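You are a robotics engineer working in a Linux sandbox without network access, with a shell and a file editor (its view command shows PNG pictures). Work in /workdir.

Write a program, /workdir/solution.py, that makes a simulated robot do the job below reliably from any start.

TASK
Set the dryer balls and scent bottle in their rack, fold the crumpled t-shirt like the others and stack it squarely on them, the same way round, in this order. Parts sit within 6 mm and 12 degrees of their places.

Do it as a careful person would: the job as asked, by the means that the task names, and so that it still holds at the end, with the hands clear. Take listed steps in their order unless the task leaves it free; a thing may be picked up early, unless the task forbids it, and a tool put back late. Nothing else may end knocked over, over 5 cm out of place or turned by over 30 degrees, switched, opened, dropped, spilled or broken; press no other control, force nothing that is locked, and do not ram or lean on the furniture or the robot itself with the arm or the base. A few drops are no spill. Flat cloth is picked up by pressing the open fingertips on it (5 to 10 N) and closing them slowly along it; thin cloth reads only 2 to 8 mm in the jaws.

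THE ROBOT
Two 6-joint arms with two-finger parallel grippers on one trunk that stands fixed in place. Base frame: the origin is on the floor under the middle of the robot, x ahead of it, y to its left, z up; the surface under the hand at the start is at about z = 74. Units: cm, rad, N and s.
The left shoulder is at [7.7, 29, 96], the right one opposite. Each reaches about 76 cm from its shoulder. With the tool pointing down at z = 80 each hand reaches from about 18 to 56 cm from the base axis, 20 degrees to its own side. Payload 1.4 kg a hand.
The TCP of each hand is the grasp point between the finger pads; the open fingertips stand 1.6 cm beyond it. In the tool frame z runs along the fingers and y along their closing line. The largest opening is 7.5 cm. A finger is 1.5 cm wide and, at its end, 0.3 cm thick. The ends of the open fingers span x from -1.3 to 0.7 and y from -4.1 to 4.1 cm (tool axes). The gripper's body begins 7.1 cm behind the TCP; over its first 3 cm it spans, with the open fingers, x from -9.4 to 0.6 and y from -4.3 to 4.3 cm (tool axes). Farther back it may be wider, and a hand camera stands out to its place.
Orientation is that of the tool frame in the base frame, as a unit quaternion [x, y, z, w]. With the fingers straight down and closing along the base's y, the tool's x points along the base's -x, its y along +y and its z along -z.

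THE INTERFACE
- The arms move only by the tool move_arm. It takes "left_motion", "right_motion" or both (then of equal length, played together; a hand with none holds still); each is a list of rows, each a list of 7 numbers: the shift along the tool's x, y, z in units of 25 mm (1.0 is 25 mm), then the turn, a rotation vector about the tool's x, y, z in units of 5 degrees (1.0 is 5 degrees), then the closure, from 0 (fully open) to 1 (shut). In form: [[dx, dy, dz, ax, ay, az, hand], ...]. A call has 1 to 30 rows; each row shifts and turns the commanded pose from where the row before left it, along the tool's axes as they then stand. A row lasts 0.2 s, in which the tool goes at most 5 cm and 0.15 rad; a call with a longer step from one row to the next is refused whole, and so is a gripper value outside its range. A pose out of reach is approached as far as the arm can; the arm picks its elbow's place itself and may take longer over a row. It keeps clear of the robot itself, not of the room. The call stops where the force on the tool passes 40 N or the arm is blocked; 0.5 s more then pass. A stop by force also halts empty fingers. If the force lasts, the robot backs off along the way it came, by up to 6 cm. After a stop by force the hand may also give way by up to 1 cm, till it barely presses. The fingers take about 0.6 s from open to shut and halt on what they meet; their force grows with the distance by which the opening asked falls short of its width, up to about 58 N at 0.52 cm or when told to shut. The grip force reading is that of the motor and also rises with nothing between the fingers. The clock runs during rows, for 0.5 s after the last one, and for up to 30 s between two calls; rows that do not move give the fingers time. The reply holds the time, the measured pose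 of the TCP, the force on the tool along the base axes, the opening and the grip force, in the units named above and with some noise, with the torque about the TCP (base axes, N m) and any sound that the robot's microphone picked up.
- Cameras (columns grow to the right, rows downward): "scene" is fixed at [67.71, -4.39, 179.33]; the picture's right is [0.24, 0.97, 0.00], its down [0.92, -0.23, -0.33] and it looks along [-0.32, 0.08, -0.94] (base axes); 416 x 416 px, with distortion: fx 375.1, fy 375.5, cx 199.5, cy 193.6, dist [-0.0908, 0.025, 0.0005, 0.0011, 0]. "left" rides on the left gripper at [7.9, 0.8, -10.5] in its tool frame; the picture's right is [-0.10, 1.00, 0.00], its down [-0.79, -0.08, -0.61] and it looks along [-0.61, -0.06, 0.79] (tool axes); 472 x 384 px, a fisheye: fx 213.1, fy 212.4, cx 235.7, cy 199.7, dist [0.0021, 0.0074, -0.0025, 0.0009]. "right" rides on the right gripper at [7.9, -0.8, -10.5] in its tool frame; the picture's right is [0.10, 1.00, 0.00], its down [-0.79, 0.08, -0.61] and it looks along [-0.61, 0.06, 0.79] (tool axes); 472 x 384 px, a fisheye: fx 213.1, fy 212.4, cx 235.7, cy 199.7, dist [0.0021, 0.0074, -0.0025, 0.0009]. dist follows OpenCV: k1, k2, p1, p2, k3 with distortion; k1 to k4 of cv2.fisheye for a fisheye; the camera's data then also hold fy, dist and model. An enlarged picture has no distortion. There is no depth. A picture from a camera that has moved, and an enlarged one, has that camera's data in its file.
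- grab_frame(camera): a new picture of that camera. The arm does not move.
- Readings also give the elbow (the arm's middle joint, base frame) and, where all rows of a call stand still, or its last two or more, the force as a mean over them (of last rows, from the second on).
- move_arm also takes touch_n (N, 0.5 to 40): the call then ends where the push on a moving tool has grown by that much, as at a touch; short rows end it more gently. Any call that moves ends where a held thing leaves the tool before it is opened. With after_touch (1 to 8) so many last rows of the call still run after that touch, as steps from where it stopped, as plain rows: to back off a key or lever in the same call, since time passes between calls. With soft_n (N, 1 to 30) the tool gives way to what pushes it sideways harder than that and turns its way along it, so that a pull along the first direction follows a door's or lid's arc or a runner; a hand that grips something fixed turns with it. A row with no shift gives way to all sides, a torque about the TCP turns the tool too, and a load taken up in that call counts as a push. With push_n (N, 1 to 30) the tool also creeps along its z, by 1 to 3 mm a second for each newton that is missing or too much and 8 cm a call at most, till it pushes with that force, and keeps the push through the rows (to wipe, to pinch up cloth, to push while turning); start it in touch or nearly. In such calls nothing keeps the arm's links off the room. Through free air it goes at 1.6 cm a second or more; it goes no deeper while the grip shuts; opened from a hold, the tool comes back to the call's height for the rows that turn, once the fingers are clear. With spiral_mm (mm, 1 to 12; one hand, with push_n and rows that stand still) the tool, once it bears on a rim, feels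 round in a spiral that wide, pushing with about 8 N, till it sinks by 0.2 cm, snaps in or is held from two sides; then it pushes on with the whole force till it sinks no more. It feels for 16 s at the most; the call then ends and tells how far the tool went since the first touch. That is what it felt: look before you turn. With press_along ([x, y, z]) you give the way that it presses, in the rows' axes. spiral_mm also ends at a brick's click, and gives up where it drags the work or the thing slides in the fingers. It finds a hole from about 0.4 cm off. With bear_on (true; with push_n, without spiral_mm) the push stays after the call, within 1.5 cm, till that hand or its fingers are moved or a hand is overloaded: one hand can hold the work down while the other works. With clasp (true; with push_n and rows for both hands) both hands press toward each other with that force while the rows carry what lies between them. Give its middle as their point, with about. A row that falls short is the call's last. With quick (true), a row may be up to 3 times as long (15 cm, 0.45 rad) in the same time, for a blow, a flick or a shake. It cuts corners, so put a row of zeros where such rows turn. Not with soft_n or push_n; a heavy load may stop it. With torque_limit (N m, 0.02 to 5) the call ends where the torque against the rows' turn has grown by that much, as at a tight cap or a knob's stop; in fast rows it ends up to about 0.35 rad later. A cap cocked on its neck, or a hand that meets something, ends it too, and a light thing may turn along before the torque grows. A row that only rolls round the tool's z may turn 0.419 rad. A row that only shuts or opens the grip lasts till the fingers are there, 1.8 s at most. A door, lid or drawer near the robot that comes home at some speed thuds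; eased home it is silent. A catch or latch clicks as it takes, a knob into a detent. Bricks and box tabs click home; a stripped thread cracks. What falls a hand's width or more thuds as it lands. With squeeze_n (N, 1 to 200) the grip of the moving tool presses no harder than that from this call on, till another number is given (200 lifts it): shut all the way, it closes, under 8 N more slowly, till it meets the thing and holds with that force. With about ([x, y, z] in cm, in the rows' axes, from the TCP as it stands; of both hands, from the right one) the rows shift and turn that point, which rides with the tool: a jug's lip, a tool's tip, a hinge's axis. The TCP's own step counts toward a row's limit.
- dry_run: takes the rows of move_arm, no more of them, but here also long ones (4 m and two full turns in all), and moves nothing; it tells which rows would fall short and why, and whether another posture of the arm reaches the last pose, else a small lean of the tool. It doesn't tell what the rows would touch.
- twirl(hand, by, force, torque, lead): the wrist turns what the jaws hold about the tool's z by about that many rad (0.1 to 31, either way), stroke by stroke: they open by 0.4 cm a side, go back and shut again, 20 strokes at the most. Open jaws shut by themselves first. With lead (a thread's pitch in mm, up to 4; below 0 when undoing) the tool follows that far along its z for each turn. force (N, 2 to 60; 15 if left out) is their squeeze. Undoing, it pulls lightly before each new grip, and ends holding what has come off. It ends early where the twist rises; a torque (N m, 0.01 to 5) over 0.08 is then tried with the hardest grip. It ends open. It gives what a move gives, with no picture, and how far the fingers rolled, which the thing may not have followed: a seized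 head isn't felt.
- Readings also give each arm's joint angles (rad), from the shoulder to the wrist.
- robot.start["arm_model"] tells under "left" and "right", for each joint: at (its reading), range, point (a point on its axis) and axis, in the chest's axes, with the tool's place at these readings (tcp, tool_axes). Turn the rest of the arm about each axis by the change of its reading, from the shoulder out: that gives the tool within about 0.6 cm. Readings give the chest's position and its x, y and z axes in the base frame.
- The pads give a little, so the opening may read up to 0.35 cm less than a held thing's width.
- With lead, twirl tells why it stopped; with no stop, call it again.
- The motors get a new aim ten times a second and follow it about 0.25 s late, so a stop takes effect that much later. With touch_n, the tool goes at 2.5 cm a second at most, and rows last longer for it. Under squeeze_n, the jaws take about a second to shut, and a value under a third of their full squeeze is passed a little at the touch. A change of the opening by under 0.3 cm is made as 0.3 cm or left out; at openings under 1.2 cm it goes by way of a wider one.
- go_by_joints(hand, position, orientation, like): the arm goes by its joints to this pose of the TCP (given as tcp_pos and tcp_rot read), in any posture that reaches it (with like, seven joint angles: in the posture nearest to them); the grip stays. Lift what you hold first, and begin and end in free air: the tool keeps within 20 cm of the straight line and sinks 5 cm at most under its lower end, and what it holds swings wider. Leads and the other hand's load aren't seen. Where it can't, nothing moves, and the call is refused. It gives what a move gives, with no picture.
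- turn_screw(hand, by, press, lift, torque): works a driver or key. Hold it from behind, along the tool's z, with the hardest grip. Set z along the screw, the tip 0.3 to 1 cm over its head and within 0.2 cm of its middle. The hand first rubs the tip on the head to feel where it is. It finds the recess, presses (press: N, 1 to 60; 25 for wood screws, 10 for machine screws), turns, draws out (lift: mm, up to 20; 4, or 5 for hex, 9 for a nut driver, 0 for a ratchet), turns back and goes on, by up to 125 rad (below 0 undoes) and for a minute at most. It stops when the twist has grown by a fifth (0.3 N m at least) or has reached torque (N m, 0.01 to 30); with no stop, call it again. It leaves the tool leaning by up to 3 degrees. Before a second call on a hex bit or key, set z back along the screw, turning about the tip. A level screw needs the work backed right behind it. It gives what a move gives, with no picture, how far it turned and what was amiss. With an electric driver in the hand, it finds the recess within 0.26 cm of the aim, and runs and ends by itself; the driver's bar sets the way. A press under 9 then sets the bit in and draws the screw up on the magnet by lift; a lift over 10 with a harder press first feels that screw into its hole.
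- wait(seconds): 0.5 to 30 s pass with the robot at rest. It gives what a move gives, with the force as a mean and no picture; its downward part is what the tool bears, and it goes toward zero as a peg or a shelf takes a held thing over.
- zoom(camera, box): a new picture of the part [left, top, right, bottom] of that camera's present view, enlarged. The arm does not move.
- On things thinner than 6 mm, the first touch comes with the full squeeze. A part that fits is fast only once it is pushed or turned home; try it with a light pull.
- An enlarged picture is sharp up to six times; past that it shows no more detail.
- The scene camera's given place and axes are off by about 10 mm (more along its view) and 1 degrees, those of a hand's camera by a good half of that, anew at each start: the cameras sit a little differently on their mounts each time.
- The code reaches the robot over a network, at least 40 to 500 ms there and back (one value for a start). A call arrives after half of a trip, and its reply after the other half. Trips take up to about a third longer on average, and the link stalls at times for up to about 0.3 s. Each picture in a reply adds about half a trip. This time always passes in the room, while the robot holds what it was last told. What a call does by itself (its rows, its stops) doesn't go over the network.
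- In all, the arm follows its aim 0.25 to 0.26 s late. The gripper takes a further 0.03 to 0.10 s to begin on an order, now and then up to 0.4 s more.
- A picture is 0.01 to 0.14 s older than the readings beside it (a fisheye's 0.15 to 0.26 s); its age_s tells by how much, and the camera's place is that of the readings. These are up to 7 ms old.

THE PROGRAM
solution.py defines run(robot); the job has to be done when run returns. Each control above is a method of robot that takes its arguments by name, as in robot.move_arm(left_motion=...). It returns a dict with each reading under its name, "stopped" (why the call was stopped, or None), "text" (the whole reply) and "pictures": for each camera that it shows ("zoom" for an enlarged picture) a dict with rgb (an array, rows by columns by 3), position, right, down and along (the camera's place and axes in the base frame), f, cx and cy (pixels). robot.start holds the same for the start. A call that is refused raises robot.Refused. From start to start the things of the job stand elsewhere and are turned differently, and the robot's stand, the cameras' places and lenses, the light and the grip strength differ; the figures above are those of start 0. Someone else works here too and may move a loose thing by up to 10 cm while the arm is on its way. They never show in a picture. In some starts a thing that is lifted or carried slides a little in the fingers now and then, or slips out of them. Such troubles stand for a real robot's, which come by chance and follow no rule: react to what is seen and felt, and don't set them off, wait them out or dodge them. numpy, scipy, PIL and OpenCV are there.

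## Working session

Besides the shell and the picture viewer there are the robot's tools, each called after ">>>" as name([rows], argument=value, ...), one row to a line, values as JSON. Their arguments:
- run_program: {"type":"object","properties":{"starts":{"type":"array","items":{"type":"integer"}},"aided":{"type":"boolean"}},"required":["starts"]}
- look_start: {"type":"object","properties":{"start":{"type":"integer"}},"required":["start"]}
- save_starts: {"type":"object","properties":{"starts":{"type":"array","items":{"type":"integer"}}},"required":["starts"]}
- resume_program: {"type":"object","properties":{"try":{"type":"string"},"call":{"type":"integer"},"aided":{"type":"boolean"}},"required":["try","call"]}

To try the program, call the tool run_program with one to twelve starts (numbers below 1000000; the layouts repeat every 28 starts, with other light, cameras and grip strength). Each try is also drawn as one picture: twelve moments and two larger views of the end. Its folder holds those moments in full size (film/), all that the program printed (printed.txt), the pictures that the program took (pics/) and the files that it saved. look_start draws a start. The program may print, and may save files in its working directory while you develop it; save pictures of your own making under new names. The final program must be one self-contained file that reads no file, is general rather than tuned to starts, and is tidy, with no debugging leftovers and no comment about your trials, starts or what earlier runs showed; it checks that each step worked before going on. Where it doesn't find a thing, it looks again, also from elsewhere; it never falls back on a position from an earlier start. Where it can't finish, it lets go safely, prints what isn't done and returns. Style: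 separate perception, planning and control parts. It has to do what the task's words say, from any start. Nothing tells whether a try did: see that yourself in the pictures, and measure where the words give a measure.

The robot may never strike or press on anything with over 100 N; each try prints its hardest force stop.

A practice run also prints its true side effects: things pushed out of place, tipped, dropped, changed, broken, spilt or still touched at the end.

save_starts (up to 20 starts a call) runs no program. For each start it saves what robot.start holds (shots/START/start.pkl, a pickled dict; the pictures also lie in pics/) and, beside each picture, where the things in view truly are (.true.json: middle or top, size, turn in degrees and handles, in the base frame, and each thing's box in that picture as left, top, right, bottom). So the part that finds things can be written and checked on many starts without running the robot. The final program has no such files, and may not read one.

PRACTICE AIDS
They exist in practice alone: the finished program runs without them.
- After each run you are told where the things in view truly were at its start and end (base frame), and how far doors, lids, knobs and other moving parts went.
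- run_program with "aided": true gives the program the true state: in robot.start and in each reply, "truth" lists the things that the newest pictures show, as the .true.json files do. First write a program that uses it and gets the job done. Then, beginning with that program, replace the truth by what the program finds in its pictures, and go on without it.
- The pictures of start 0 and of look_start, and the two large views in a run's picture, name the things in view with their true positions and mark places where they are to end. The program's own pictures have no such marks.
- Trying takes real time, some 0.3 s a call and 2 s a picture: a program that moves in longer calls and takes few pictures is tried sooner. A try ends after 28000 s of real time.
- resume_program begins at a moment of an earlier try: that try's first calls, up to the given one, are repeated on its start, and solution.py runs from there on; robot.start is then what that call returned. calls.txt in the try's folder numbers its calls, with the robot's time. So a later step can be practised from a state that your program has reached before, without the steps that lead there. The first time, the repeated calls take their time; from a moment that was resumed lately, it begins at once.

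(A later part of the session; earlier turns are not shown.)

```bash
cd /workdir && ls -la src dev && wc -l src/* && cat src/a_head.py src/z_run.py
```

```text
dev:
total 224
drwxr-xr-x  2 agent agent  4096 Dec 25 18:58 .
drwxr-xr-x 10 agent agent  4096 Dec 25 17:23 ..
-rwxr-xr-x  1 agent agent   209 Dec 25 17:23 build.sh
-rw-r--r--  1 agent agent  2325 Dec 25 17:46 cam.py
-rw-r--r--  1 agent agent   405 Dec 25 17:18 d1.py
-rw-r--r--  1 agent agent 10161 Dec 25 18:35 e1.py
-rw-r--r--  1 agent agent   404 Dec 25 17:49 ed.py
-rw-r--r--  1 agent agent  1253 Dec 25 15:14 kin.py
-rwxr-xr-x  1 agent agent   204 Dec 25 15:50 last.sh
-rw-r--r--  1 agent agent  1669 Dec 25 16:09 lay.py
-rw-r--r--  1 agent agent  1965 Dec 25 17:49 lib.py
-rw-r--r--  1 agent agent   802 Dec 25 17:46 m.py
-rwxr-xr-x  1 agent agent    99 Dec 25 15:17 mk.sh
-rw-r--r--  1 agent agent  1318 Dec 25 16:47 mock.py
-rwxr-xr-x  1 agent agent   167 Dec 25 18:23 r.sh
-rwxr-xr-x  1 agent agent   485 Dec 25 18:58 resume.sh
-rw-r--r--  1 agent agent  1424 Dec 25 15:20 show.py
-rw-r--r--  1 agent agent  3873 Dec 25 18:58 spy.py
-rw-r--r--  1 agent agent  1063 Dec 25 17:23 t1.py
-rw-r--r--  1 agent agent   719 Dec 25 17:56 t10.py
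-rw-r--r--  1 agent agent  1071 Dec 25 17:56 t11.py
-rw-r--r--  1 agent agent   319 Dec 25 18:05 t12.py
-rw-r--r--  1 agent agent  1529 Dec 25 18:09 t13.py
-rw-r--r--  1 agent agent  1326 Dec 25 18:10 t14.py
-rw-r--r--  1 agent agent  1187 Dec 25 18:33 t15.py
-rw-r--r--  1 agent agent   490 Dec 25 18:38 t16.py
-rw-r--r--  1 agent agent   622 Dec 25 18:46 t17.py
-rw-r--r--  1 agent agent   935 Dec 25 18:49 t18.py
-rw-r--r--  1 agent agent  1658 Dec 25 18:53 t19.py
-rw-r--r--  1 agent agent  1214 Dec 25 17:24 t2.py
-rw-r--r--  1 agent agent  1134 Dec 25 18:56 t20.py
-rw-r--r--  1 agent agent  1378 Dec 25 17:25 t3.py
-rw-r--r--  1 agent agent   493 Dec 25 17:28 t4.py
-rw-r--r--  1 agent agent   787 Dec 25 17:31 t5.py
-rw-r--r--  1 agent agent  1953 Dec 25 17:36 t6.py
-rw-r--r--  1 agent agent   924 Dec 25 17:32 t7.py
-rw-r--r--  1 agent agent   878 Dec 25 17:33 t8.py
-rw-r--r--  1 agent agent  1082 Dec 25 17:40 t9.py
-rw-r--r--  1 agent agent  2856 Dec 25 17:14 t_tip.py
-rw-r--r--  1 agent agent   689 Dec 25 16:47 v.py
-rw-r--r--  1 agent agent  2751 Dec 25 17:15 x1.py
-rw-r--r--  1 agent agent   702 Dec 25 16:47 x_arc.py
-rw-r--r--  1 agent agent  2077 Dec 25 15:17 x_balls.py
-rw-r--r--  1 agent agent  8901 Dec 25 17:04 x_base.py
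-rw-r--r--  1 agent agent   214 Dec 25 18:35 x_bottle.py
-rw-r--r--  1 agent agent  1172 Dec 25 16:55 x_half2.py
-rw-r--r--  1 agent agent  1283 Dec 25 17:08 x_half3.py
-rw-r--r--  1 agent agent  1115 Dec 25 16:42 x_lay2.py
-rw-r--r--  1 agent agent  1777 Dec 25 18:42 x_pile.py
-rw-r--r--  1 agent agent   940 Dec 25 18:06 x_probe.py
-rw-r--r--  1 agent agent   558 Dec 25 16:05 x_side.py
-rw-r--r--  1 agent agent  1553 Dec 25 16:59 x_strip.py

src:
total 132
drwxr-xr-x  2 agent agent  4096 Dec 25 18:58 .
drwxr-xr-x 10 agent agent  4096 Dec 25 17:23 ..
-rw-r--r--  1 agent agent  7197 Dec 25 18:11 a_head.py
-rw-r--r--  1 agent agent 21375 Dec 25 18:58 b_see.py
-rw-r--r--  1 agent agent 10733 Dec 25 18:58 b_see_cloth.py
-rw-r--r--  1 agent agent  2181 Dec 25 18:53 c_eyes.py
-rw-r--r--  1 agent agent  7683 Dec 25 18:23 d_plan.py
-rw-r--r--  1 agent agent 10857 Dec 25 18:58 e_plan_cloth.py
-rw-r--r--  1 agent agent  6355 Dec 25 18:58 f_control.py
-rw-r--r--  1 agent agent 26609 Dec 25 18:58 g_job.py
-rw-r--r--  1 agent agent 13740 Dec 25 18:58 h_fold.py
-rw-r--r--  1 agent agent   320 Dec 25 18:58 z_run.py
   207 src/a_head.py
   413 src/b_see.py
   199 src/b_see_cloth.py
    43 src/c_eyes.py
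   153 src/d_plan.py
   204 src/e_plan_cloth.py
   120 src/f_control.py
   481 src/g_job.py
   258 src/h_fold.py
    10 src/z_run.py
  2088 total
"""Rack the dryer balls and the scent bottle, fold the t-shirt and stack it on the pile.

The file has five parts: geometry, perception, planning, control and the job itself.
Lengths are in cm and angles in degrees, in the robot's base frame, unless a name says otherwise.
"""
import itertools
import math
import re
import time
from collections import namedtuple

import cv2
import numpy as np
from scipy import ndimage
from scipy.optimize import least_squares
from scipy.spatial.transform import Rotation

SIDE = {"left": 1.0, "right": -1.0}
OTHER = {"left": "right", "right": "left"}
TABLE_Z = 74.0
UP = np.array([0.0, 0.0, 1.0])

BALL_RADIUS = 2.6
BALL_Z = TABLE_Z + BALL_RADIUS
SEATED_BALL_Z = TABLE_Z + 3.5
BOTTLE_RADIUS, BOTTLE_HEIGHT = 1.2, 6.4
CAP_RADIUS, CAP_FOOT = 0.9, 4.7

RACK_SIZE = (13.2, 24.4)
RACK_Z = TABLE_Z + 1.8
SEATS = np.array([(u, v) for v in (-8.8, -2.1, 4.6) for u in (-3.4, 3.4)])
SEAT_RADIUS = 2.0
SOCKET = np.array([0.0, 10.2])
SOCKET_RADIUS, SOCKET_DEPTH = 1.35, 1.3

PILE_SIZE = (22.9, 18.9)
PILE_Z = TABLE_Z + 4.2


class Trouble(Exception):
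    """A step did not work out."""


# ----------------------------------------------------------------------------------------------
# Geometry
# ----------------------------------------------------------------------------------------------

def unit(angle):
    return np.array([math.cos(math.radians(angle)), math.sin(math.radians(angle))])


def angle_of(vector):
    return math.degrees(math.atan2(vector[1], vector[0]))


def wrap(angle, period=360.0):
    return (angle + period / 2) % period - period / 2


def length(vector):
    return np.linalg.norm(vector, axis=-1)


def first(items):
    return items[0]


def last(items):
    return items[-1]


def at(xy, z):
    """Points of the plane, raised to the height z."""
    xy = np.asarray(xy, float)[..., :2]
    return np.concatenate([xy, np.broadcast_to(z, xy.shape[:-1])[..., None]], axis=-1)


class Frame:
    """A place and a heading on the table."""

    def __init__(self, origin, heading):
        self.origin, self.heading = np.array(origin[:2], float), float(heading)
        self.axes = np.array([unit(heading), unit(heading + 90)])

    def world(self, local):
        return self.origin + np.asarray(local, float) @ self.axes

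    def local(self, world):
        return (np.asarray(world, float)[..., :2] - self.origin) @ self.axes.T

    def distance(self, world, size):
        """Signed distance of points from the rectangle of this size round the origin."""
        beyond = np.abs(self.local(world)) - np.array(size) / 2
        return length(np.maximum(beyond, 0)) + np.minimum(beyond.max(axis=-1), 0)


def turn_about(vector):
    """The rotation matrix of a rotation vector in rad."""
    return cv2.Rodrigues(np.asarray(vector, float))[0]


def attitude(yaw, lean=(0.0, 0.0)):
    """A hand pointing down, closing along yaw + 90, its fingers leaning toward the vector lean."""
    c, s = unit(yaw)
    upright = np.array([[-c, -s, 0.0], [-s, c, 0.0], [0.0, 0.0, -1.0]])
    return turn_about(np.radians([lean[1], -lean[0], 0.0])) @ upright


def yaw_and_lean(rot):
    """The inverse of attitude."""
    fingers = rot[:, 2]
    lean = unit(angle_of(fingers)) * math.degrees(math.acos(min(1.0, max(-1.0, -fingers[2]))))
    upright = turn_about(np.radians([-lean[1], lean[0], 0.0])) @ rot
    return angle_of(-upright[:, 0]), lean


Pose = namedtuple("Pose", "pos rot")

JOINT_LOW = (-2.583, -1.536, 0.5, -1.536, 0.035, -2.059)
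JOINT_HIGH = (3.019, 2.059, 3.054, 1.536, 3.107, 2.059)
UPPER_ARM, FOREARM, WRIST_LINK, ELBOW_BEND = 26.4, 25.225, 7.4, 0.2402
WRIST = np.array([-4.4, 0.0, -16.63])
FINGERTIP = np.array([-0.3, 0.0, 1.6])


def arm_base(hand):
    return np.array([6.0, 30.0 * SIDE[hand]])


def bearing(hand, point):
    return angle_of(np.asarray(point)[:2] - arm_base(hand))


def stretch(hand, point):
    """How far a point lies from the arm's upright axis."""
    return length(np.asarray(point)[..., :2] - arm_base(hand))


def joints(hand, pose):
    """The joint angles (rad) that give this pose, or None if it is too far."""
    side = SIDE[hand]
    wx, wy, wz = (pose.pos + pose.rot @ WRIST - (6.0, 30.0 * side, 96.0)).tolist()
    swing = math.atan2(wy, wx)
    c, s = math.cos(swing), math.sin(swing)
    (xx, yx, zx), (xy, yy, zy), (_, _, zz) = pose.rot.tolist()
    pitch = math.atan2(zx * c + zy * s, zz) % (2 * math.pi)
    out = math.hypot(wx, wy) - 2.0 - WRIST_LINK * math.sin(pitch)
    up = wz - WRIST_LINK * math.cos(pitch)
    cosine = (out ** 2 + up ** 2 - UPPER_ARM ** 2 - FOREARM ** 2) / (2 * UPPER_ARM * FOREARM)
    if abs(cosine) >= 1:
        return None
    bend = math.acos(cosine)
    shoulder = math.atan2(out, up) - math.atan2(FOREARM * math.sin(bend), UPPER_ARM + FOREARM * cosine)
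    elbow = bend + ELBOW_BEND
    sway = math.asin(max(-1.0, min(1.0, zy * c - zx * s)))
    roll = math.atan2(xy * c - xx * s, yy * c - yx * s)
    return -side * swing, shoulder, elbow, pitch - shoulder - elbow, math.pi / 2 + side * sway, -side * roll


def body_gap(pose):
    """The free space between a hand and the robot's stand, trunk and shoulders."""
    centres, radii = hand_balls(pose)
    x, y, z = centres.T
    stand = np.maximum(x - 18.3, np.maximum(z - 86.3, np.abs(y) - 44.0))
    trunk = np.maximum(x - 14.5, np.abs(y) - 20.0)
    shoulder = np.hypot(x - 7.7, np.abs(y) - 30.0) - 6.0 + np.maximum(z - 99.0, 0.0)
    return (np.minimum(np.minimum(stand, trunk), shoulder) - radii).min()


def reachable(hand, pose, margin=0.06):
    """Whether the arm can take this pose, clear of its joints' ends and of the robot's body."""
    angles = joints(hand, pose)
    if angles is None or not all(lo + margin < q < hi - margin for lo, q, hi in zip(JOINT_LOW, angles, JOINT_HIGH)):
        return False
    return pose.pos[0] > 38.0 or body_gap(pose) > 25.0 * margin


HAND_BALLS = np.array([  # x, y, z in the tool frame and radius of the balls that stand in for a hand
    (-1.5, 0.0, -3.5, 2.0), (-1.5, -3.0, -8.5, 2.2), (-1.5, 3.0, -8.5, 2.2), (-7.2, -2.2, -8.8, 2.2),
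    (-7.2, 2.2, -8.8, 2.2), (-4.4, 0.0, -11.0, 4.6), (-4.4, 0.0, -16.6, 5.0), (8.2, 0.0, -10.8, 2.0),
    (3.5, 0.0, -13.5, 1.2)])


def hand_balls(pose):
    return pose.pos + HAND_BALLS[:, :3] @ pose.rot.T, HAND_BALLS[:, 3]


def arm_balls(hand, pose):
    """Centres and radii of balls that cover the hand and the forearm."""
    centres, radii = hand_balls(pose)
    angles = joints(hand, pose)
    if angles is None:
        return centres, radii
    swing, shoulder, elbow, wrist = angles[:4]
    out = at(unit(math.degrees(-SIDE[hand] * swing)), 0.0)
    joint = at(arm_base(hand), 96.0) + 2.0 * out + UPPER_ARM * (math.sin(shoulder) * out + math.cos(shoulder) * UP)
    pitch = shoulder + elbow + wrist
    end = pose.pos + pose.rot @ WRIST - WRIST_LINK * (math.sin(pitch) * out + math.cos(pitch) * UP)
    return np.vstack([centres, np.linspace(joint, end, 5)]), np.append(radii, [4.5] * 5)


def arm_gap(left, right):
    """The free space between the two arms at these poses."""
    (a, ra), (b, rb) = arm_balls("left", left), arm_balls("right", right)
    return (length(a[:, None] - b) - ra[:, None] - rb).min()


def run(robot):
    robot = spy(robot)  #D
    place = Workplace(robot)
    place.find_table_and_rack()
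    undone = Racking(place).run()
    try:
        undone += Folding(place).run()
    except Trouble as trouble:
        undone.append(str(trouble))
    print("Not done: " + "; ".join(undone) if undone else "Done.")
```

```bash
cd /workdir && cat src/h_fold.py src/e_plan_cloth.py
```

```text
CLOTH_FORCE, CLOTH_THICKNESS = 40.0, 0.1
STRIP_HALF = 9.2
CORNER_DIRECTIONS = ((125.0, 192.0), (90.0, 270.0), (140.0, 230.0), (60.0, 240.0), (120.0, 300.0))


class ClothHands:
    """Pinches cloth that the scene camera has shown, carries it and lets it go."""

    def __init__(self, place):
        self.place, self.arms, self.eyes = place, place.arms, place.eyes
        self.offsets, self.held = {hand: [] for hand in SIDE}, {}

    def offset(self, hand, point):
        """By how much the arm's readings differ from the scene camera's view near a point, as learned at the pinches."""
        known = self.offsets[hand] + [(point + (60.0, 0.0, 0.0), np.zeros(3))]
        weights = [0.7 ** (len(known) - k) / (length((point - spot)[:2]) + 2.0) ** 3 for k, (spot, _) in enumerate(known)]
        return np.average([offset for _, offset in known], axis=0, weights=weights)

    def plan(self, options, waypoints):
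        """The score and the pinches of the best carry that the robot allows."""
        for score, pinches, paths in plan_carries(options, waypoints):
            if len(pinches) == 1 or self.arms.keep_apart(paths):
                return score, pinches
        return -math.inf, None

    def sight(self, hand, shirt, spot):
        """The offset at a spot of the shirt, told by its rim in the hand's picture."""
        view, guess = self.eyes.hand(hand), self.offset(hand, spot) * (1, 1, 0)
        rim = shirt.rim[length(shirt.rim - spot[:2]) < 18.0]
        seen, turn, match = register(view, at(rim, CLOTH_Z) + guess, shirt.outward(rim), spot + guess,
                                     np.array([1.3, 1.3, 0.8, 0.06, 0.06, 0.05]))
        tip = view.tool.pos + view.tool.rot @ FINGERTIP
        log('   sight', hand, spot[:2], 'guess', guess, 'offset', tip + (seen - tip) @ turn - spot, '%.2f' % match)  #D
        if match < 0.55:
            raise Trouble("the shirt does not lie where it did")
        return tip + (seen - tip) @ turn - spot

    def pinch(self, shirt, pinches, opening=3.5):
        arms = self.arms
        if not pinches:
            raise Trouble("the hands cannot reach the shirt")
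        arms.park([hand for hand in SIDE if hand not in pinches])
        arms.plan_opening(pinches, opening)
        log('  pinch', {h: (p.spot[:2], int(p.yaw), p.tilt, round(p.score, 1)) for h, p in pinches.items()})  #D
        arms.travel({hand: shifted(pinch.pose, self.offset(hand, pinch.spot) + 4.0 * UP) for hand, pinch in pinches.items()})
        spots = {hand: pinch.spot + self.sight(hand, shirt, pinch.spot) for hand, pinch in pinches.items()}
        tips = {hand: arms.pose(hand).rot @ fingertip(pinch.pose.rot) for hand, pinch in pinches.items()}
        above = {hand: spots[hand] - tips[hand] + 2.0 * UP for hand in pinches}
        arms.shift({hand: above[hand] - arms.pose(hand).pos for hand in pinches})
        arms.settle(above, 0.35, 2, (1, 1, 0))
        arms.press(pinches, 2.0)
        for hand, pinch in pinches.items():
            touch = arms.pose(hand).pos + tips[hand]
            self.offsets[hand].append((pinch.spot, at(spots[hand], touch[2] - 0.6) - pinch.spot))
            log('   touch', hand, touch - spots[hand], 'z %.1f' % touch[2])  #D
        self.held = dict(pinches)
        arms.shut(pinches, CLOTH_FORCE)
        log('   shut', [arms.opening(h) for h in pinches])  #D
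        self.check()

    def check(self):
        for hand in self.held:
            if self.arms.opening(hand) < CLOTH_THICKNESS:
                raise Trouble(f"the {hand} hand holds no cloth")

    def carry(self, waypoints, step=3.0, settle=False):
        paths = {}
        for hand, pinch in self.held.items():
            ahead = [Waypoint(point + self.offset(hand, point), turn, lean) for point, turn, lean in waypoints[hand]]
            paths[hand] = follow(hand, pinch, ahead)[0] or follow(hand, pinch, waypoints[hand])[0]
            if paths[hand] is None:
                raise Trouble(f"the {hand} arm cannot carry the shirt there")
        self.arms.move(paths, step)
        if settle:
            self.arms.settle({hand: path[-1].pos for hand, path in paths.items()}, 0.45, 1, (1, 1, 0))
        log('   carried', {h: (self.arms.pose(h).pos - p[-1].pos, self.arms.opening(h)) for h, p in paths.items()})  #D
        self.check()

    def release(self, onward=(0.0, 0.0), opening=2.7):
        """Lets go and rises; moving onward meanwhile lays the pinched edge down."""
        hands, self.held = list(self.held), {}
        if hands:
            self.arms.set_opening(hands, opening)
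            self.arms.shift({hand: at(onward, 5.0) for hand in hands})


class Folding:
    """Spreads the shirt, folds it and stacks it on the pile."""

    def __init__(self, place):
        self.place, self.arms, self.eyes, self.hands = place, place.arms, place.eyes, ClothHands(place)
        self.site = self.frame = None
        self.shakes = 0

    def run(self):
        place = self.place
        place.cloth = np.zeros((0, 2))
        place.find_pile()
        self.site = Site(place.table, place.rack, place.pile, self.eyes.scene())
        self.spread()
        self.fold_sides()
        self.fold_in_half()
        self.stack()
        return []

    def edge_options(self, hand, shirt, near, inside, slack=20):
        """The pinches that take the shirt's rim near a place, so far inside it."""
        rim = shirt.nearest(near)
        outward = shirt.outward(rim)
        return pinch_options(hand, at(rim - inside * outward, TABLE_Z), angle_of(outward), slack, self.place.obstacles())

    # Spreading

    def spread(self):
        """Lays the shirt out flat and face down, with the collar toward the robot."""
        for _ in range(5):
            mark('spread', self)  #D
            shirt = self.place.look_at_shirt()
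            collar, misfit = find_collar(shirt)
            log('shirt', shirt.centre, 'area %.0f collar' % shirt.area, collar.origin, '%.0f %.2f' % (collar.heading, misfit), shirt.face_up, ts())  #D
            try:
                if misfit > 0.3:
                    self.shake_out(shirt)
                    continue
                self.frame = body_frame(shirt, collar)
                if not shirt.face_up and lies_flat(shirt, self.frame) and abs(wrap(self.frame.heading)) < 60:
                    return
                self.lay_by_shoulders(shirt, collar)
            except Trouble as trouble:
                print(f"Spreading the shirt: {trouble}.")
                self.hands.release()
        raise Trouble("the shirt could not be spread out")

    def plan_lay(self, options, goals, lay, width=None):
        """The pinches and the goal of the first lay that the arms can make."""
        if all(options.values()):
            start, apart = bar_frame({hand: options[hand][0].spot for hand in SIDE})
            for goal in goals * int(abs(wrap(start.heading)) < 80):
                stations = hoist_stations(start, goal, lay) + lay_stations(goal, lay)
                widths = [apart] * len(HOIST) + [max(apart, width or apart)] * len(lay)
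                waypoints = {hand: [bar_waypoints([station], wide, start.heading)[hand][0] for station, wide in zip(stations, widths)]
                             for hand in SIDE}
                pinches = self.hands.plan(options, waypoints)[1]
                if pinches:
                    return pinches, goal
        return None, None

    def shake_out(self, shirt):
        """Lifts the heap by two corners, draws them apart and lays it down away from the robot."""
        hands, corners = self.hands, shirt.corners()
        for attempt in range(len(CORNER_DIRECTIONS)):
            directions = CORNER_DIRECTIONS[(self.shakes + attempt) % len(CORNER_DIRECTIONS)]
            options = {hand: self.edge_options(hand, shirt, corners[(corners @ unit(direction)).argmax()], 1.8, 70)
                       for hand, direction in zip(SIDE, directions)}
            pinches, goal = self.plan_lay(options, self.site.for_shaking()[:2], LAY_AWAY, SHAKE_WIDTH)
            if pinches:
                break
        hands.pinch(shirt, pinches, 3.0)
        self.shakes += attempt + 1
        start, width = bar_frame({hand: pinch.spot for hand, pinch in pinches.items()})
        hoist = hoist_stations(start, goal, LAY_AWAY)
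        hands.carry(bar_waypoints(hoist, width, start.heading), 4.0)
        while width < SHAKE_WIDTH:
            before, step = self.span(), min(7.0, SHAKE_WIDTH - width)
            hands.carry(bar_waypoints(hoist[-1:], width + step, start.heading))
            if self.span() - before < step - 2.2:
                width = self.span() - 1.0
                break
            width += step
        hands.carry(bar_waypoints(lay_stations(goal, LAY_AWAY), width, start.heading), 4.0)
        hands.release(opening=3.0)

    def span(self):
        return length(self.arms.pose("left").pos - self.arms.pose("right").pos)

    def lay_by_shoulders(self, shirt, collar):
        """Lifts the shirt by its shoulders and lays it down toward the robot, which leaves it face down."""
        hands, face = self.hands, -1.0 if shirt.face_up else 1.0
        options = {hand: self.edge_options(hand, shirt, collar.world((3.4, face * side * SHOULDER_GRIP)), 0.5, 30)
                   for hand, side in SIDE.items()}
        pinches, goal = self.plan_lay(options, self.site.for_folding(), LAY_TOWARD)
        if pinches is None:
            return self.shake_out(shirt)
        hands.pinch(shirt, pinches)
        start, width = bar_frame({hand: pinch.spot for hand, pinch in pinches.items()})
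        hands.carry(bar_waypoints(hoist_stations(start, goal, LAY_TOWARD), width + 0.3, start.heading), 4.0)
        hands.carry(bar_waypoints(lay_stations(goal, LAY_TOWARD), width + 0.3, start.heading))
        hands.release(-3.0 * unit(goal.heading), 3.0)

    # Folding

    def fold_flap(self, shirt, grip, side, lift, drop):
        """Turns the cloth at a place (in the shirt's frame) over the line that is to be the strip's edge on that side."""
        frame, plans = self.frame, []
        start, end = frame.world(grip), frame.world((grip[0], side * 2 * STRIP_HALF - grip[1]))
        waypoints = flap_waypoints(start, end, lift, drop)
        for hand in SIDE:
            options = pinch_options(hand, at(start, TABLE_Z), frame.heading + 90, 30, self.place.obstacles())
            plans.append(self.hands.plan({hand: options}, {hand: waypoints}))
        pinches = max(plans, key=first)[1]
        self.hands.pinch(shirt, pinches)
        self.hands.carry({hand: waypoints for hand in pinches}, 2.0, settle=True)
        self.hands.release(-1.0 * side * frame.axes[1])

    def fold_sides(self):
        mark('sides', self)  #D
        shirt, frame = self.place.look_at_shirt(), self.frame
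        for side in (1, -1):
            ahead = shirt.end(frame, side * 12.0) - 3.0
            self.fold_flap(shirt, (ahead, shirt.sides(frame, ahead)[int(side > 0)] - side), side, 4.5, 1.2)
            shirt = self.place.look_at_shirt()
        for side in (1, -1):
            rim = frame.local(shirt.rim)
            outermost = rim[side * rim[:, 1] > (side * rim[:, 1]).max() - 1.0].mean(axis=0)
            self.fold_flap(shirt, outermost - (0.0, 0.6 * side), side, 7.0, 1.5)
            shirt = self.place.look_at_shirt()
        log('strip', np.array([shirt.sides(frame, a) for a in range(5, 43, 5)]).T, ts())  #D

    def fold_in_half(self):
        mark('half', self)  #D
        hands, shirt = self.hands, self.place.look_at_shirt()
        collar, misfit = find_collar(shirt, 8.0)
        frame = body_frame(shirt, collar)
        lift = [(2.3, 79.0, 0.0), (0.5, 86.0, 0.3), (-0.5, 93.0, 0.3)]
        options = {hand: self.edge_options(hand, shirt, collar.world((1.5, side * NECK_GRIP)), 0.4) for hand, side in SIDE.items()}
        hands.pinch(shirt, hands.plan(options, neck_waypoints(frame, lift + half_fold_stations(29.0)))[1])
        hands.carry(neck_waypoints(frame, lift))
        raised_shirt = find_shirt(self.eyes.zoom(frame.world((22.0, 0.0)), 24.0), frame.world((22.0, 0.0)), 26.0, self.place.pile)
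        hem = np.array([raised_shirt.end(frame, across) for across in (-6.0, 0.0, 6.0)])
        log('   hem', hem, raised_shirt.sides(frame, hem.min() - 2), ts())  #D
        hands.carry(neck_waypoints(frame, half_fold_stations(hem.mean() - 0.3)), settle=True)
        hands.release(2.0 * unit(frame.heading), 2.3)
        self.frame = Frame(frame.world((hem.mean() - 9.0, 0.0)), frame.heading)

    # Stacking

    def stack(self):
        mark('stack', self)  #D
        place, hands = self.place, self.hands
        place.look_at_pile(14.0)
        shirt = place.look_at_shirt()
        package, misses = snap_frame(shirt, Frame(shirt.centre, self.frame.heading), spaced(FOLDED_OUTLINE, 1.0)[0])
        log('package', package.origin, '%.1f' % package.heading, 'miss %.1f %.1f' % (misses.mean(), misses.max()), package.local(shirt.rim).min(0), package.local(shirt.rim).max(0), ts())  #D
        waypoints = {"right": drag_waypoints(package, place.pile)}
        options = pinch_options("right", at(package.world(CORNER_GRIP), TABLE_Z), package.heading + angle_of(CORNER_GRIP), 10,
                                place.obstacles())
        hands.pinch(shirt, hands.plan({"right": options}, waypoints)[1], 4.5)
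        hands.offsets["right"].append((at(place.pile.origin, TABLE_Z), np.zeros(3)))
        hands.carry(waypoints, settle=True)
        self.arms.shift({"right": -1.0 * UP})
        hands.release(opening=3.7)
        mark('stacked', self)  #D
        self.arms.travel({"right": lookout("right", at(place.pile.origin, PILE_Z), 20.0)})
        self.eyes.hand("right")
        log('end', ts(), te())  #D
        self.arms.park()


PINCH_TILTS = (0, 12, -12, 24, -24, 31, -31, 38, -38, 44)
EASINGS = sorted(itertools.product(range(-20, 101, 4), (0, 12, 24)), key=lambda ease: abs(ease[0]) + 1.5 * ease[1])
HANG_Z = 116.0
HOIST = ((84.0, 0.1, 0.03), (94.0, 0.45, 0.15), (104.0, 0.8, 0.3), (113.0, 1.0, 0.45), (HANG_Z, 1.0, 0.6), (HANG_Z, 1.0, 1.0))
LAY_AWAY = ((-35.0, 110.5, 0), (-20.0, 88.5, 0), (-8.0, 79.7, 0), (0.0, 77.8, 0))
LAY_TOWARD = ((43.5, 112.0, 0), (34.5, 100.0, 0), (24.0, 90.0, 20), (11.5, 80.0, 25), (3.0, 75.5, 25))
SHAKE_WIDTH, SHOULDER_GRIP, NECK_GRIP = 35.0, 11.5, 7.3
CORNER_GRIP = np.array([-9.2, -7.4])
ONTO_PILE = ((-1.0, 24.0, 77.5), (1.0, 16.0, 83.0), (4.0, 7.0, 88.0), (4.0, -1.0, 89.0), (1.0, -6.0, 88.0), (-5.0, -7.8, 84.0),
             (*CORNER_GRIP, 80.0))
TRAIL = 16.0

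Pinch = namedtuple("Pinch", "score spot pose yaw tilt")
Waypoint = namedtuple("Waypoint", "point turn lean")


def fingertip(rot):
    """The point between the fingertips (tool axes) that meets the table first."""
    return FINGERTIP - (np.clip(5 * rot[2, 0], -1.0, 1.0), 0.0, 0.0)


def pinch_options(hand, spot, across, slack, obstacles):
    """The ways for a hand to pinch cloth at a spot, closing along the direction across, give or take slack."""
    out, options = at(unit(bearing(hand, spot)), 0.0), []
    for side, turn, tilt in itertools.product((-90, 90), range(-slack, slack + 1, 10), PINCH_TILTS):
        yaw = across + side + turn
        rot = attitude(yaw, tilt * unit(yaw))
        pose = Pose(spot - rot @ fingertip(rot), rot)
        if all(reachable(hand, shifted(pose, shift)) for shift in (0.7 * out - 2 * UP, 4 * UP - out, 4 * UP)):
            room = min(clearance(pose, 4.0, obstacles), 1.0)
            ease = 0.012 * abs(tilt) + 0.0006 * turn ** 2 + 0.001 * abs(wrap(yaw - bearing(hand, spot)))
            options += [Pinch(room - ease, spot, pose, yaw, tilt)] * int(room > -1.0)
    return options


def follow(hand, pinch, waypoints):
    """The poses that lead the pinched cloth through the waypoints, and by how much they have to lean and turn aside.

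    A waypoint without a lean keeps the tilt of the pinch. Gives None for the poses if one is out of reach."""
    poses, strain = [], 0.0
    for point, turn, lean in waypoints:
        heading = bearing(hand, point)
        for extra, give in EASINGS:
            yaw = pinch.yaw + turn - give * np.sign(wrap(pinch.yaw + turn - heading))
            rot = attitude(yaw, (pinch.tilt * unit(yaw) if lean is None else lean) + extra * unit(heading))
            pose = Pose(point - rot @ fingertip(pinch.pose.rot), rot)
            if reachable(hand, pose, 0.05) and clearance(pose, 0.0, np.zeros((0, 4))) > 0.5:
                poses.append(pose)
                strain += (abs(extra) + 1.5 * give) / len(waypoints)
                break
        else:
            return None, math.inf
    return poses, strain


def plan_carries(options, waypoints, count=8):
    """The best choices of a pinch for each hand with which it can follow its waypoints: lists of pinches and paths."""
    hands, paths, plans = list(options), {}, []
    if not all(options.values()):
        return []
    scores = sum(np.ix_(*([pinch.score for pinch in options[hand]] for hand in hands)))
    if len(hands) == 2:
        (a, ra), (b, rb) = (map(np.array, zip(*(arm_balls(hand, pinch.pose) for pinch in options[hand]))) for hand in hands)
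        gaps = (length(a[:, None, :, None] - b[:, None]) - ra[0][:, None] - rb[0]).min(axis=(2, 3))
        scores = scores + 0.4 * np.minimum(gaps, 3.5)
    for index in zip(*np.unravel_index(np.argsort(-scores, axis=None)[:400], scores.shape)):
        for hand, k in zip(hands, index):
            if (hand, k) not in paths and len(paths) < 60:
                paths[hand, k] = follow(hand, options[hand][k], waypoints[hand])
        found = [paths.get(key, (None, 0.0)) for key in zip(hands, index)]
        if all(poses for poses, _ in found):
            pinches = {hand: options[hand][k] for hand, k in zip(hands, index)}
            ways = {hand: [pinches[hand].pose] + poses for hand, (poses, _) in zip(hands, found)}
            gap = min(map(arm_gap, ways["left"], ways["right"])) if len(hands) == 2 else 3.5
            plans.append((scores[index] + 0.4 * min(gap, 3.5) - 0.01 * sum(map(last, found)), pinches, ways))
            if len(plans) >= 4 * count:
                break
    return sorted(plans, key=first, reverse=True)[:count]


def bar_frame(spots):
    """The frame between two pinched spots, with the left hand's on its left, and their distance."""
    way = (spots["left"] - spots["right"])[:2]
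    return Frame((spots["left"] + spots["right"]) / 2, angle_of(way) - 90), length(way)


def bar_waypoints(stations, width, heading):
    """Both hands' waypoints for stations of frame, height and lean, from pinches made with the bar at this heading."""
    return {hand: [Waypoint(at(frame.world((0.0, side * width / 2)), z), wrap(frame.heading - heading), lean * unit(frame.heading))
                   for frame, z, lean in stations] for hand, side in SIDE.items()}


def hoist_stations(start, goal, lay):
    """Stations that lift the bar from its start to where a lay into the goal frame begins."""
    way, turn = goal.world((lay[0][0], 0.0)) - start.origin, wrap(goal.heading - start.heading)
    return [(Frame(start.origin + moved * way, start.heading + turned * turn), z, 0) for z, turned, moved in HOIST]


def lay_stations(goal, lay):
    return [(Frame(goal.world((ahead, 0.0)), goal.heading), z, lean) for ahead, z, lean in lay]


def flap_waypoints(start, end, lift, drop):
    """An arc that turns a flap over and ends by drop above the cloth."""
    lift = min(lift, 0.42 * length(end - start))
    return [Waypoint(at(start + (end - start) * (1 - math.cos(math.pi * share)) / 2,
                        TABLE_Z + 0.6 + lift * math.sin(math.pi * share) + drop * share), 0.0, None)
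            for share in (0.2, 0.4, 0.6, 0.8, 1.0)]


def neck_waypoints(frame, stations):
    """Both hands' waypoints at the neck, for stations of distance along the shirt, height and share of the wrist's turn."""
    return {hand: [Waypoint(at(frame.world((ahead, side * (NECK_GRIP - 0.9))), z), 18.0 * side * share, None)
                   for ahead, z, share in stations] for hand, side in SIDE.items()}


def half_fold_stations(end):
    """The arc that carries the raised neck over the fold, down to so far along the shirt."""
    arc = [(end - 20.5 + 20.0 * math.sin(angle), 75.5 + 18.0 * math.cos(angle), 0.3 + 0.55 * math.sin(angle))
           for angle in np.radians([10, 30, 55, 75])]
    return arc + [(end, 76.0, 1.0)]


def drag_waypoints(package, pile):
    """The way that draws a folded shirt by its corner onto the pile; the hand turns as the shirt trails behind it."""
    points = [at(package.world(CORNER_GRIP), TABLE_Z + 2.0)]
    route = [at(pile.world(point[:2]), point[2]) for point in ONTO_PILE]
    points += route[int(pile.local(points[0])[1] < ONTO_PILE[0][1] + 3.0):]
    start = trail = package.heading + angle_of(CORNER_GRIP)
    waypoints = [Waypoint(points[0], 0.0, np.zeros(2))]
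        count = int(length(b - a) / 9.0) + 1
        for share in np.arange(1, count + 1) / count:
            for _ in range(10):
                trail += math.degrees(math.sin(math.radians(angle_of(b - a) - trail)) * length((b - a)[:2]) / (10 * count * TRAIL))
            waypoints.append(Waypoint(a + share * (b - a), trail - start, np.zeros(2)))
    log('   trail ends %.1f off' % wrap(trail - pile.heading - angle_of(CORNER_GRIP)))  #D
    return waypoints


class Site:
    """Chooses where on the table the shirt is laid: clear of the rack and the pile, in reach and in view."""

    def __init__(self, table, rack, pile, camera):
        self.table, self.rack, self.pile, self.camera = table, rack, pile, camera

    def _best(self, x_range, margins):
        grid = np.moveaxis(np.mgrid[x_range[0]:x_range[1]:1.5, -48:20:1.5, -30:61:5], 0, -1).reshape(-1, 3)
        c, s = (wave(np.radians(grid[:, 2:])) for wave in (np.cos, np.sin))

        def world(points):
            x, y = np.reshape(points, (-1, 2)).T
            return grid[:, None, :2] + np.stack([c * x - s * y, s * x + c * y], axis=-1)

        terms = np.array([term.min(axis=1) for term in margins(world)])
        scores = -1.5 * np.log(np.exp(-np.maximum(terms, -40) / 1.5).sum(axis=0)) - 0.015 * np.abs(grid[:, 2] - 5)
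        frames = []
        for index in np.argsort(-scores)[:600]:
            if len(frames) < 5 and all(length((grid[index] - (*f.origin, f.heading)) * (1, 1, 0.3)) > 3.0 for f in frames):
                if not frames: log('   site', grid[index], terms[:, index])  #D
                frames.append(Frame(grid[index, :2], grid[index, 2]))
        return frames

    def _room(self, points):
        return np.minimum(self.rack.distance(points, RACK_SIZE), self.pile.distance(points, PILE_SIZE)) - 1.0

    def _in_view(self, points):
        pixels = self.camera.pixels(at(points, TABLE_Z))
        return 0.3 * np.minimum(pixels, self.camera.lit.shape[::-1] - pixels).min(axis=-1) + 3.0

    def for_shaking(self):
        """Frames in which a lay away from the robot may end."""
        cover = np.array([(x, y) for x in (-28, -19, -10, 0) for y in (-1, -0.5, 0, 0.5, 1)]) * (1, 21)
        cover[:5, 1] *= 0.55

        def margins(world):
            yield self._room(world(cover))
            yield self._in_view(world(cover))
            yield world([(-29, -8), (-29, 8)])[..., 0] - max(self.table.near + 1.0, 24.0)
            yield self.table.far - world(cover[-5:])[..., 0]
            for hand, side in SIDE.items():
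                yield 67.5 - stretch(hand, world((0.0, side * SHAKE_WIDTH / 2)))
                yield world((LAY_AWAY[0][0], side * SHAKE_WIDTH / 2))[..., 0] - 18.0
        return self._best((46, 75), margins)

    def for_folding(self):
        """Frames for the flat shirt."""
        cover = np.vstack([spaced(SHIRT_OUTLINE, 4.0)[0], list(itertools.product((12, 22, 32), (-8, 0, 8)))])

        def either(points):
            return np.minimum(stretch("left", points), stretch("right", points))

        def margins(world):
            yield self._room(world(cover))
            yield self._in_view(world(cover[::2]))
            yield world([(2.0, -NECK_GRIP), (2.0, NECK_GRIP)])[..., 0] - max(self.table.near + 1.5, 23.5)
            yield self.table.far - world(cover[::2])[..., 0]
            yield 66.0 - either(world([(39.5, -14.3), (39.5, 14.3), (15.0, -22.0), (15.0, 22.0)]))
            for hand, side in SIDE.items():
                yield 73.0 - stretch(hand, world((LAY_TOWARD[0][0], side * SHOULDER_GRIP)))
                yield 66.0 - stretch(hand, world([(30.0, side * NECK_GRIP), (2.0, side * NECK_GRIP)]))
        return self._best((20, 42), margins)
```

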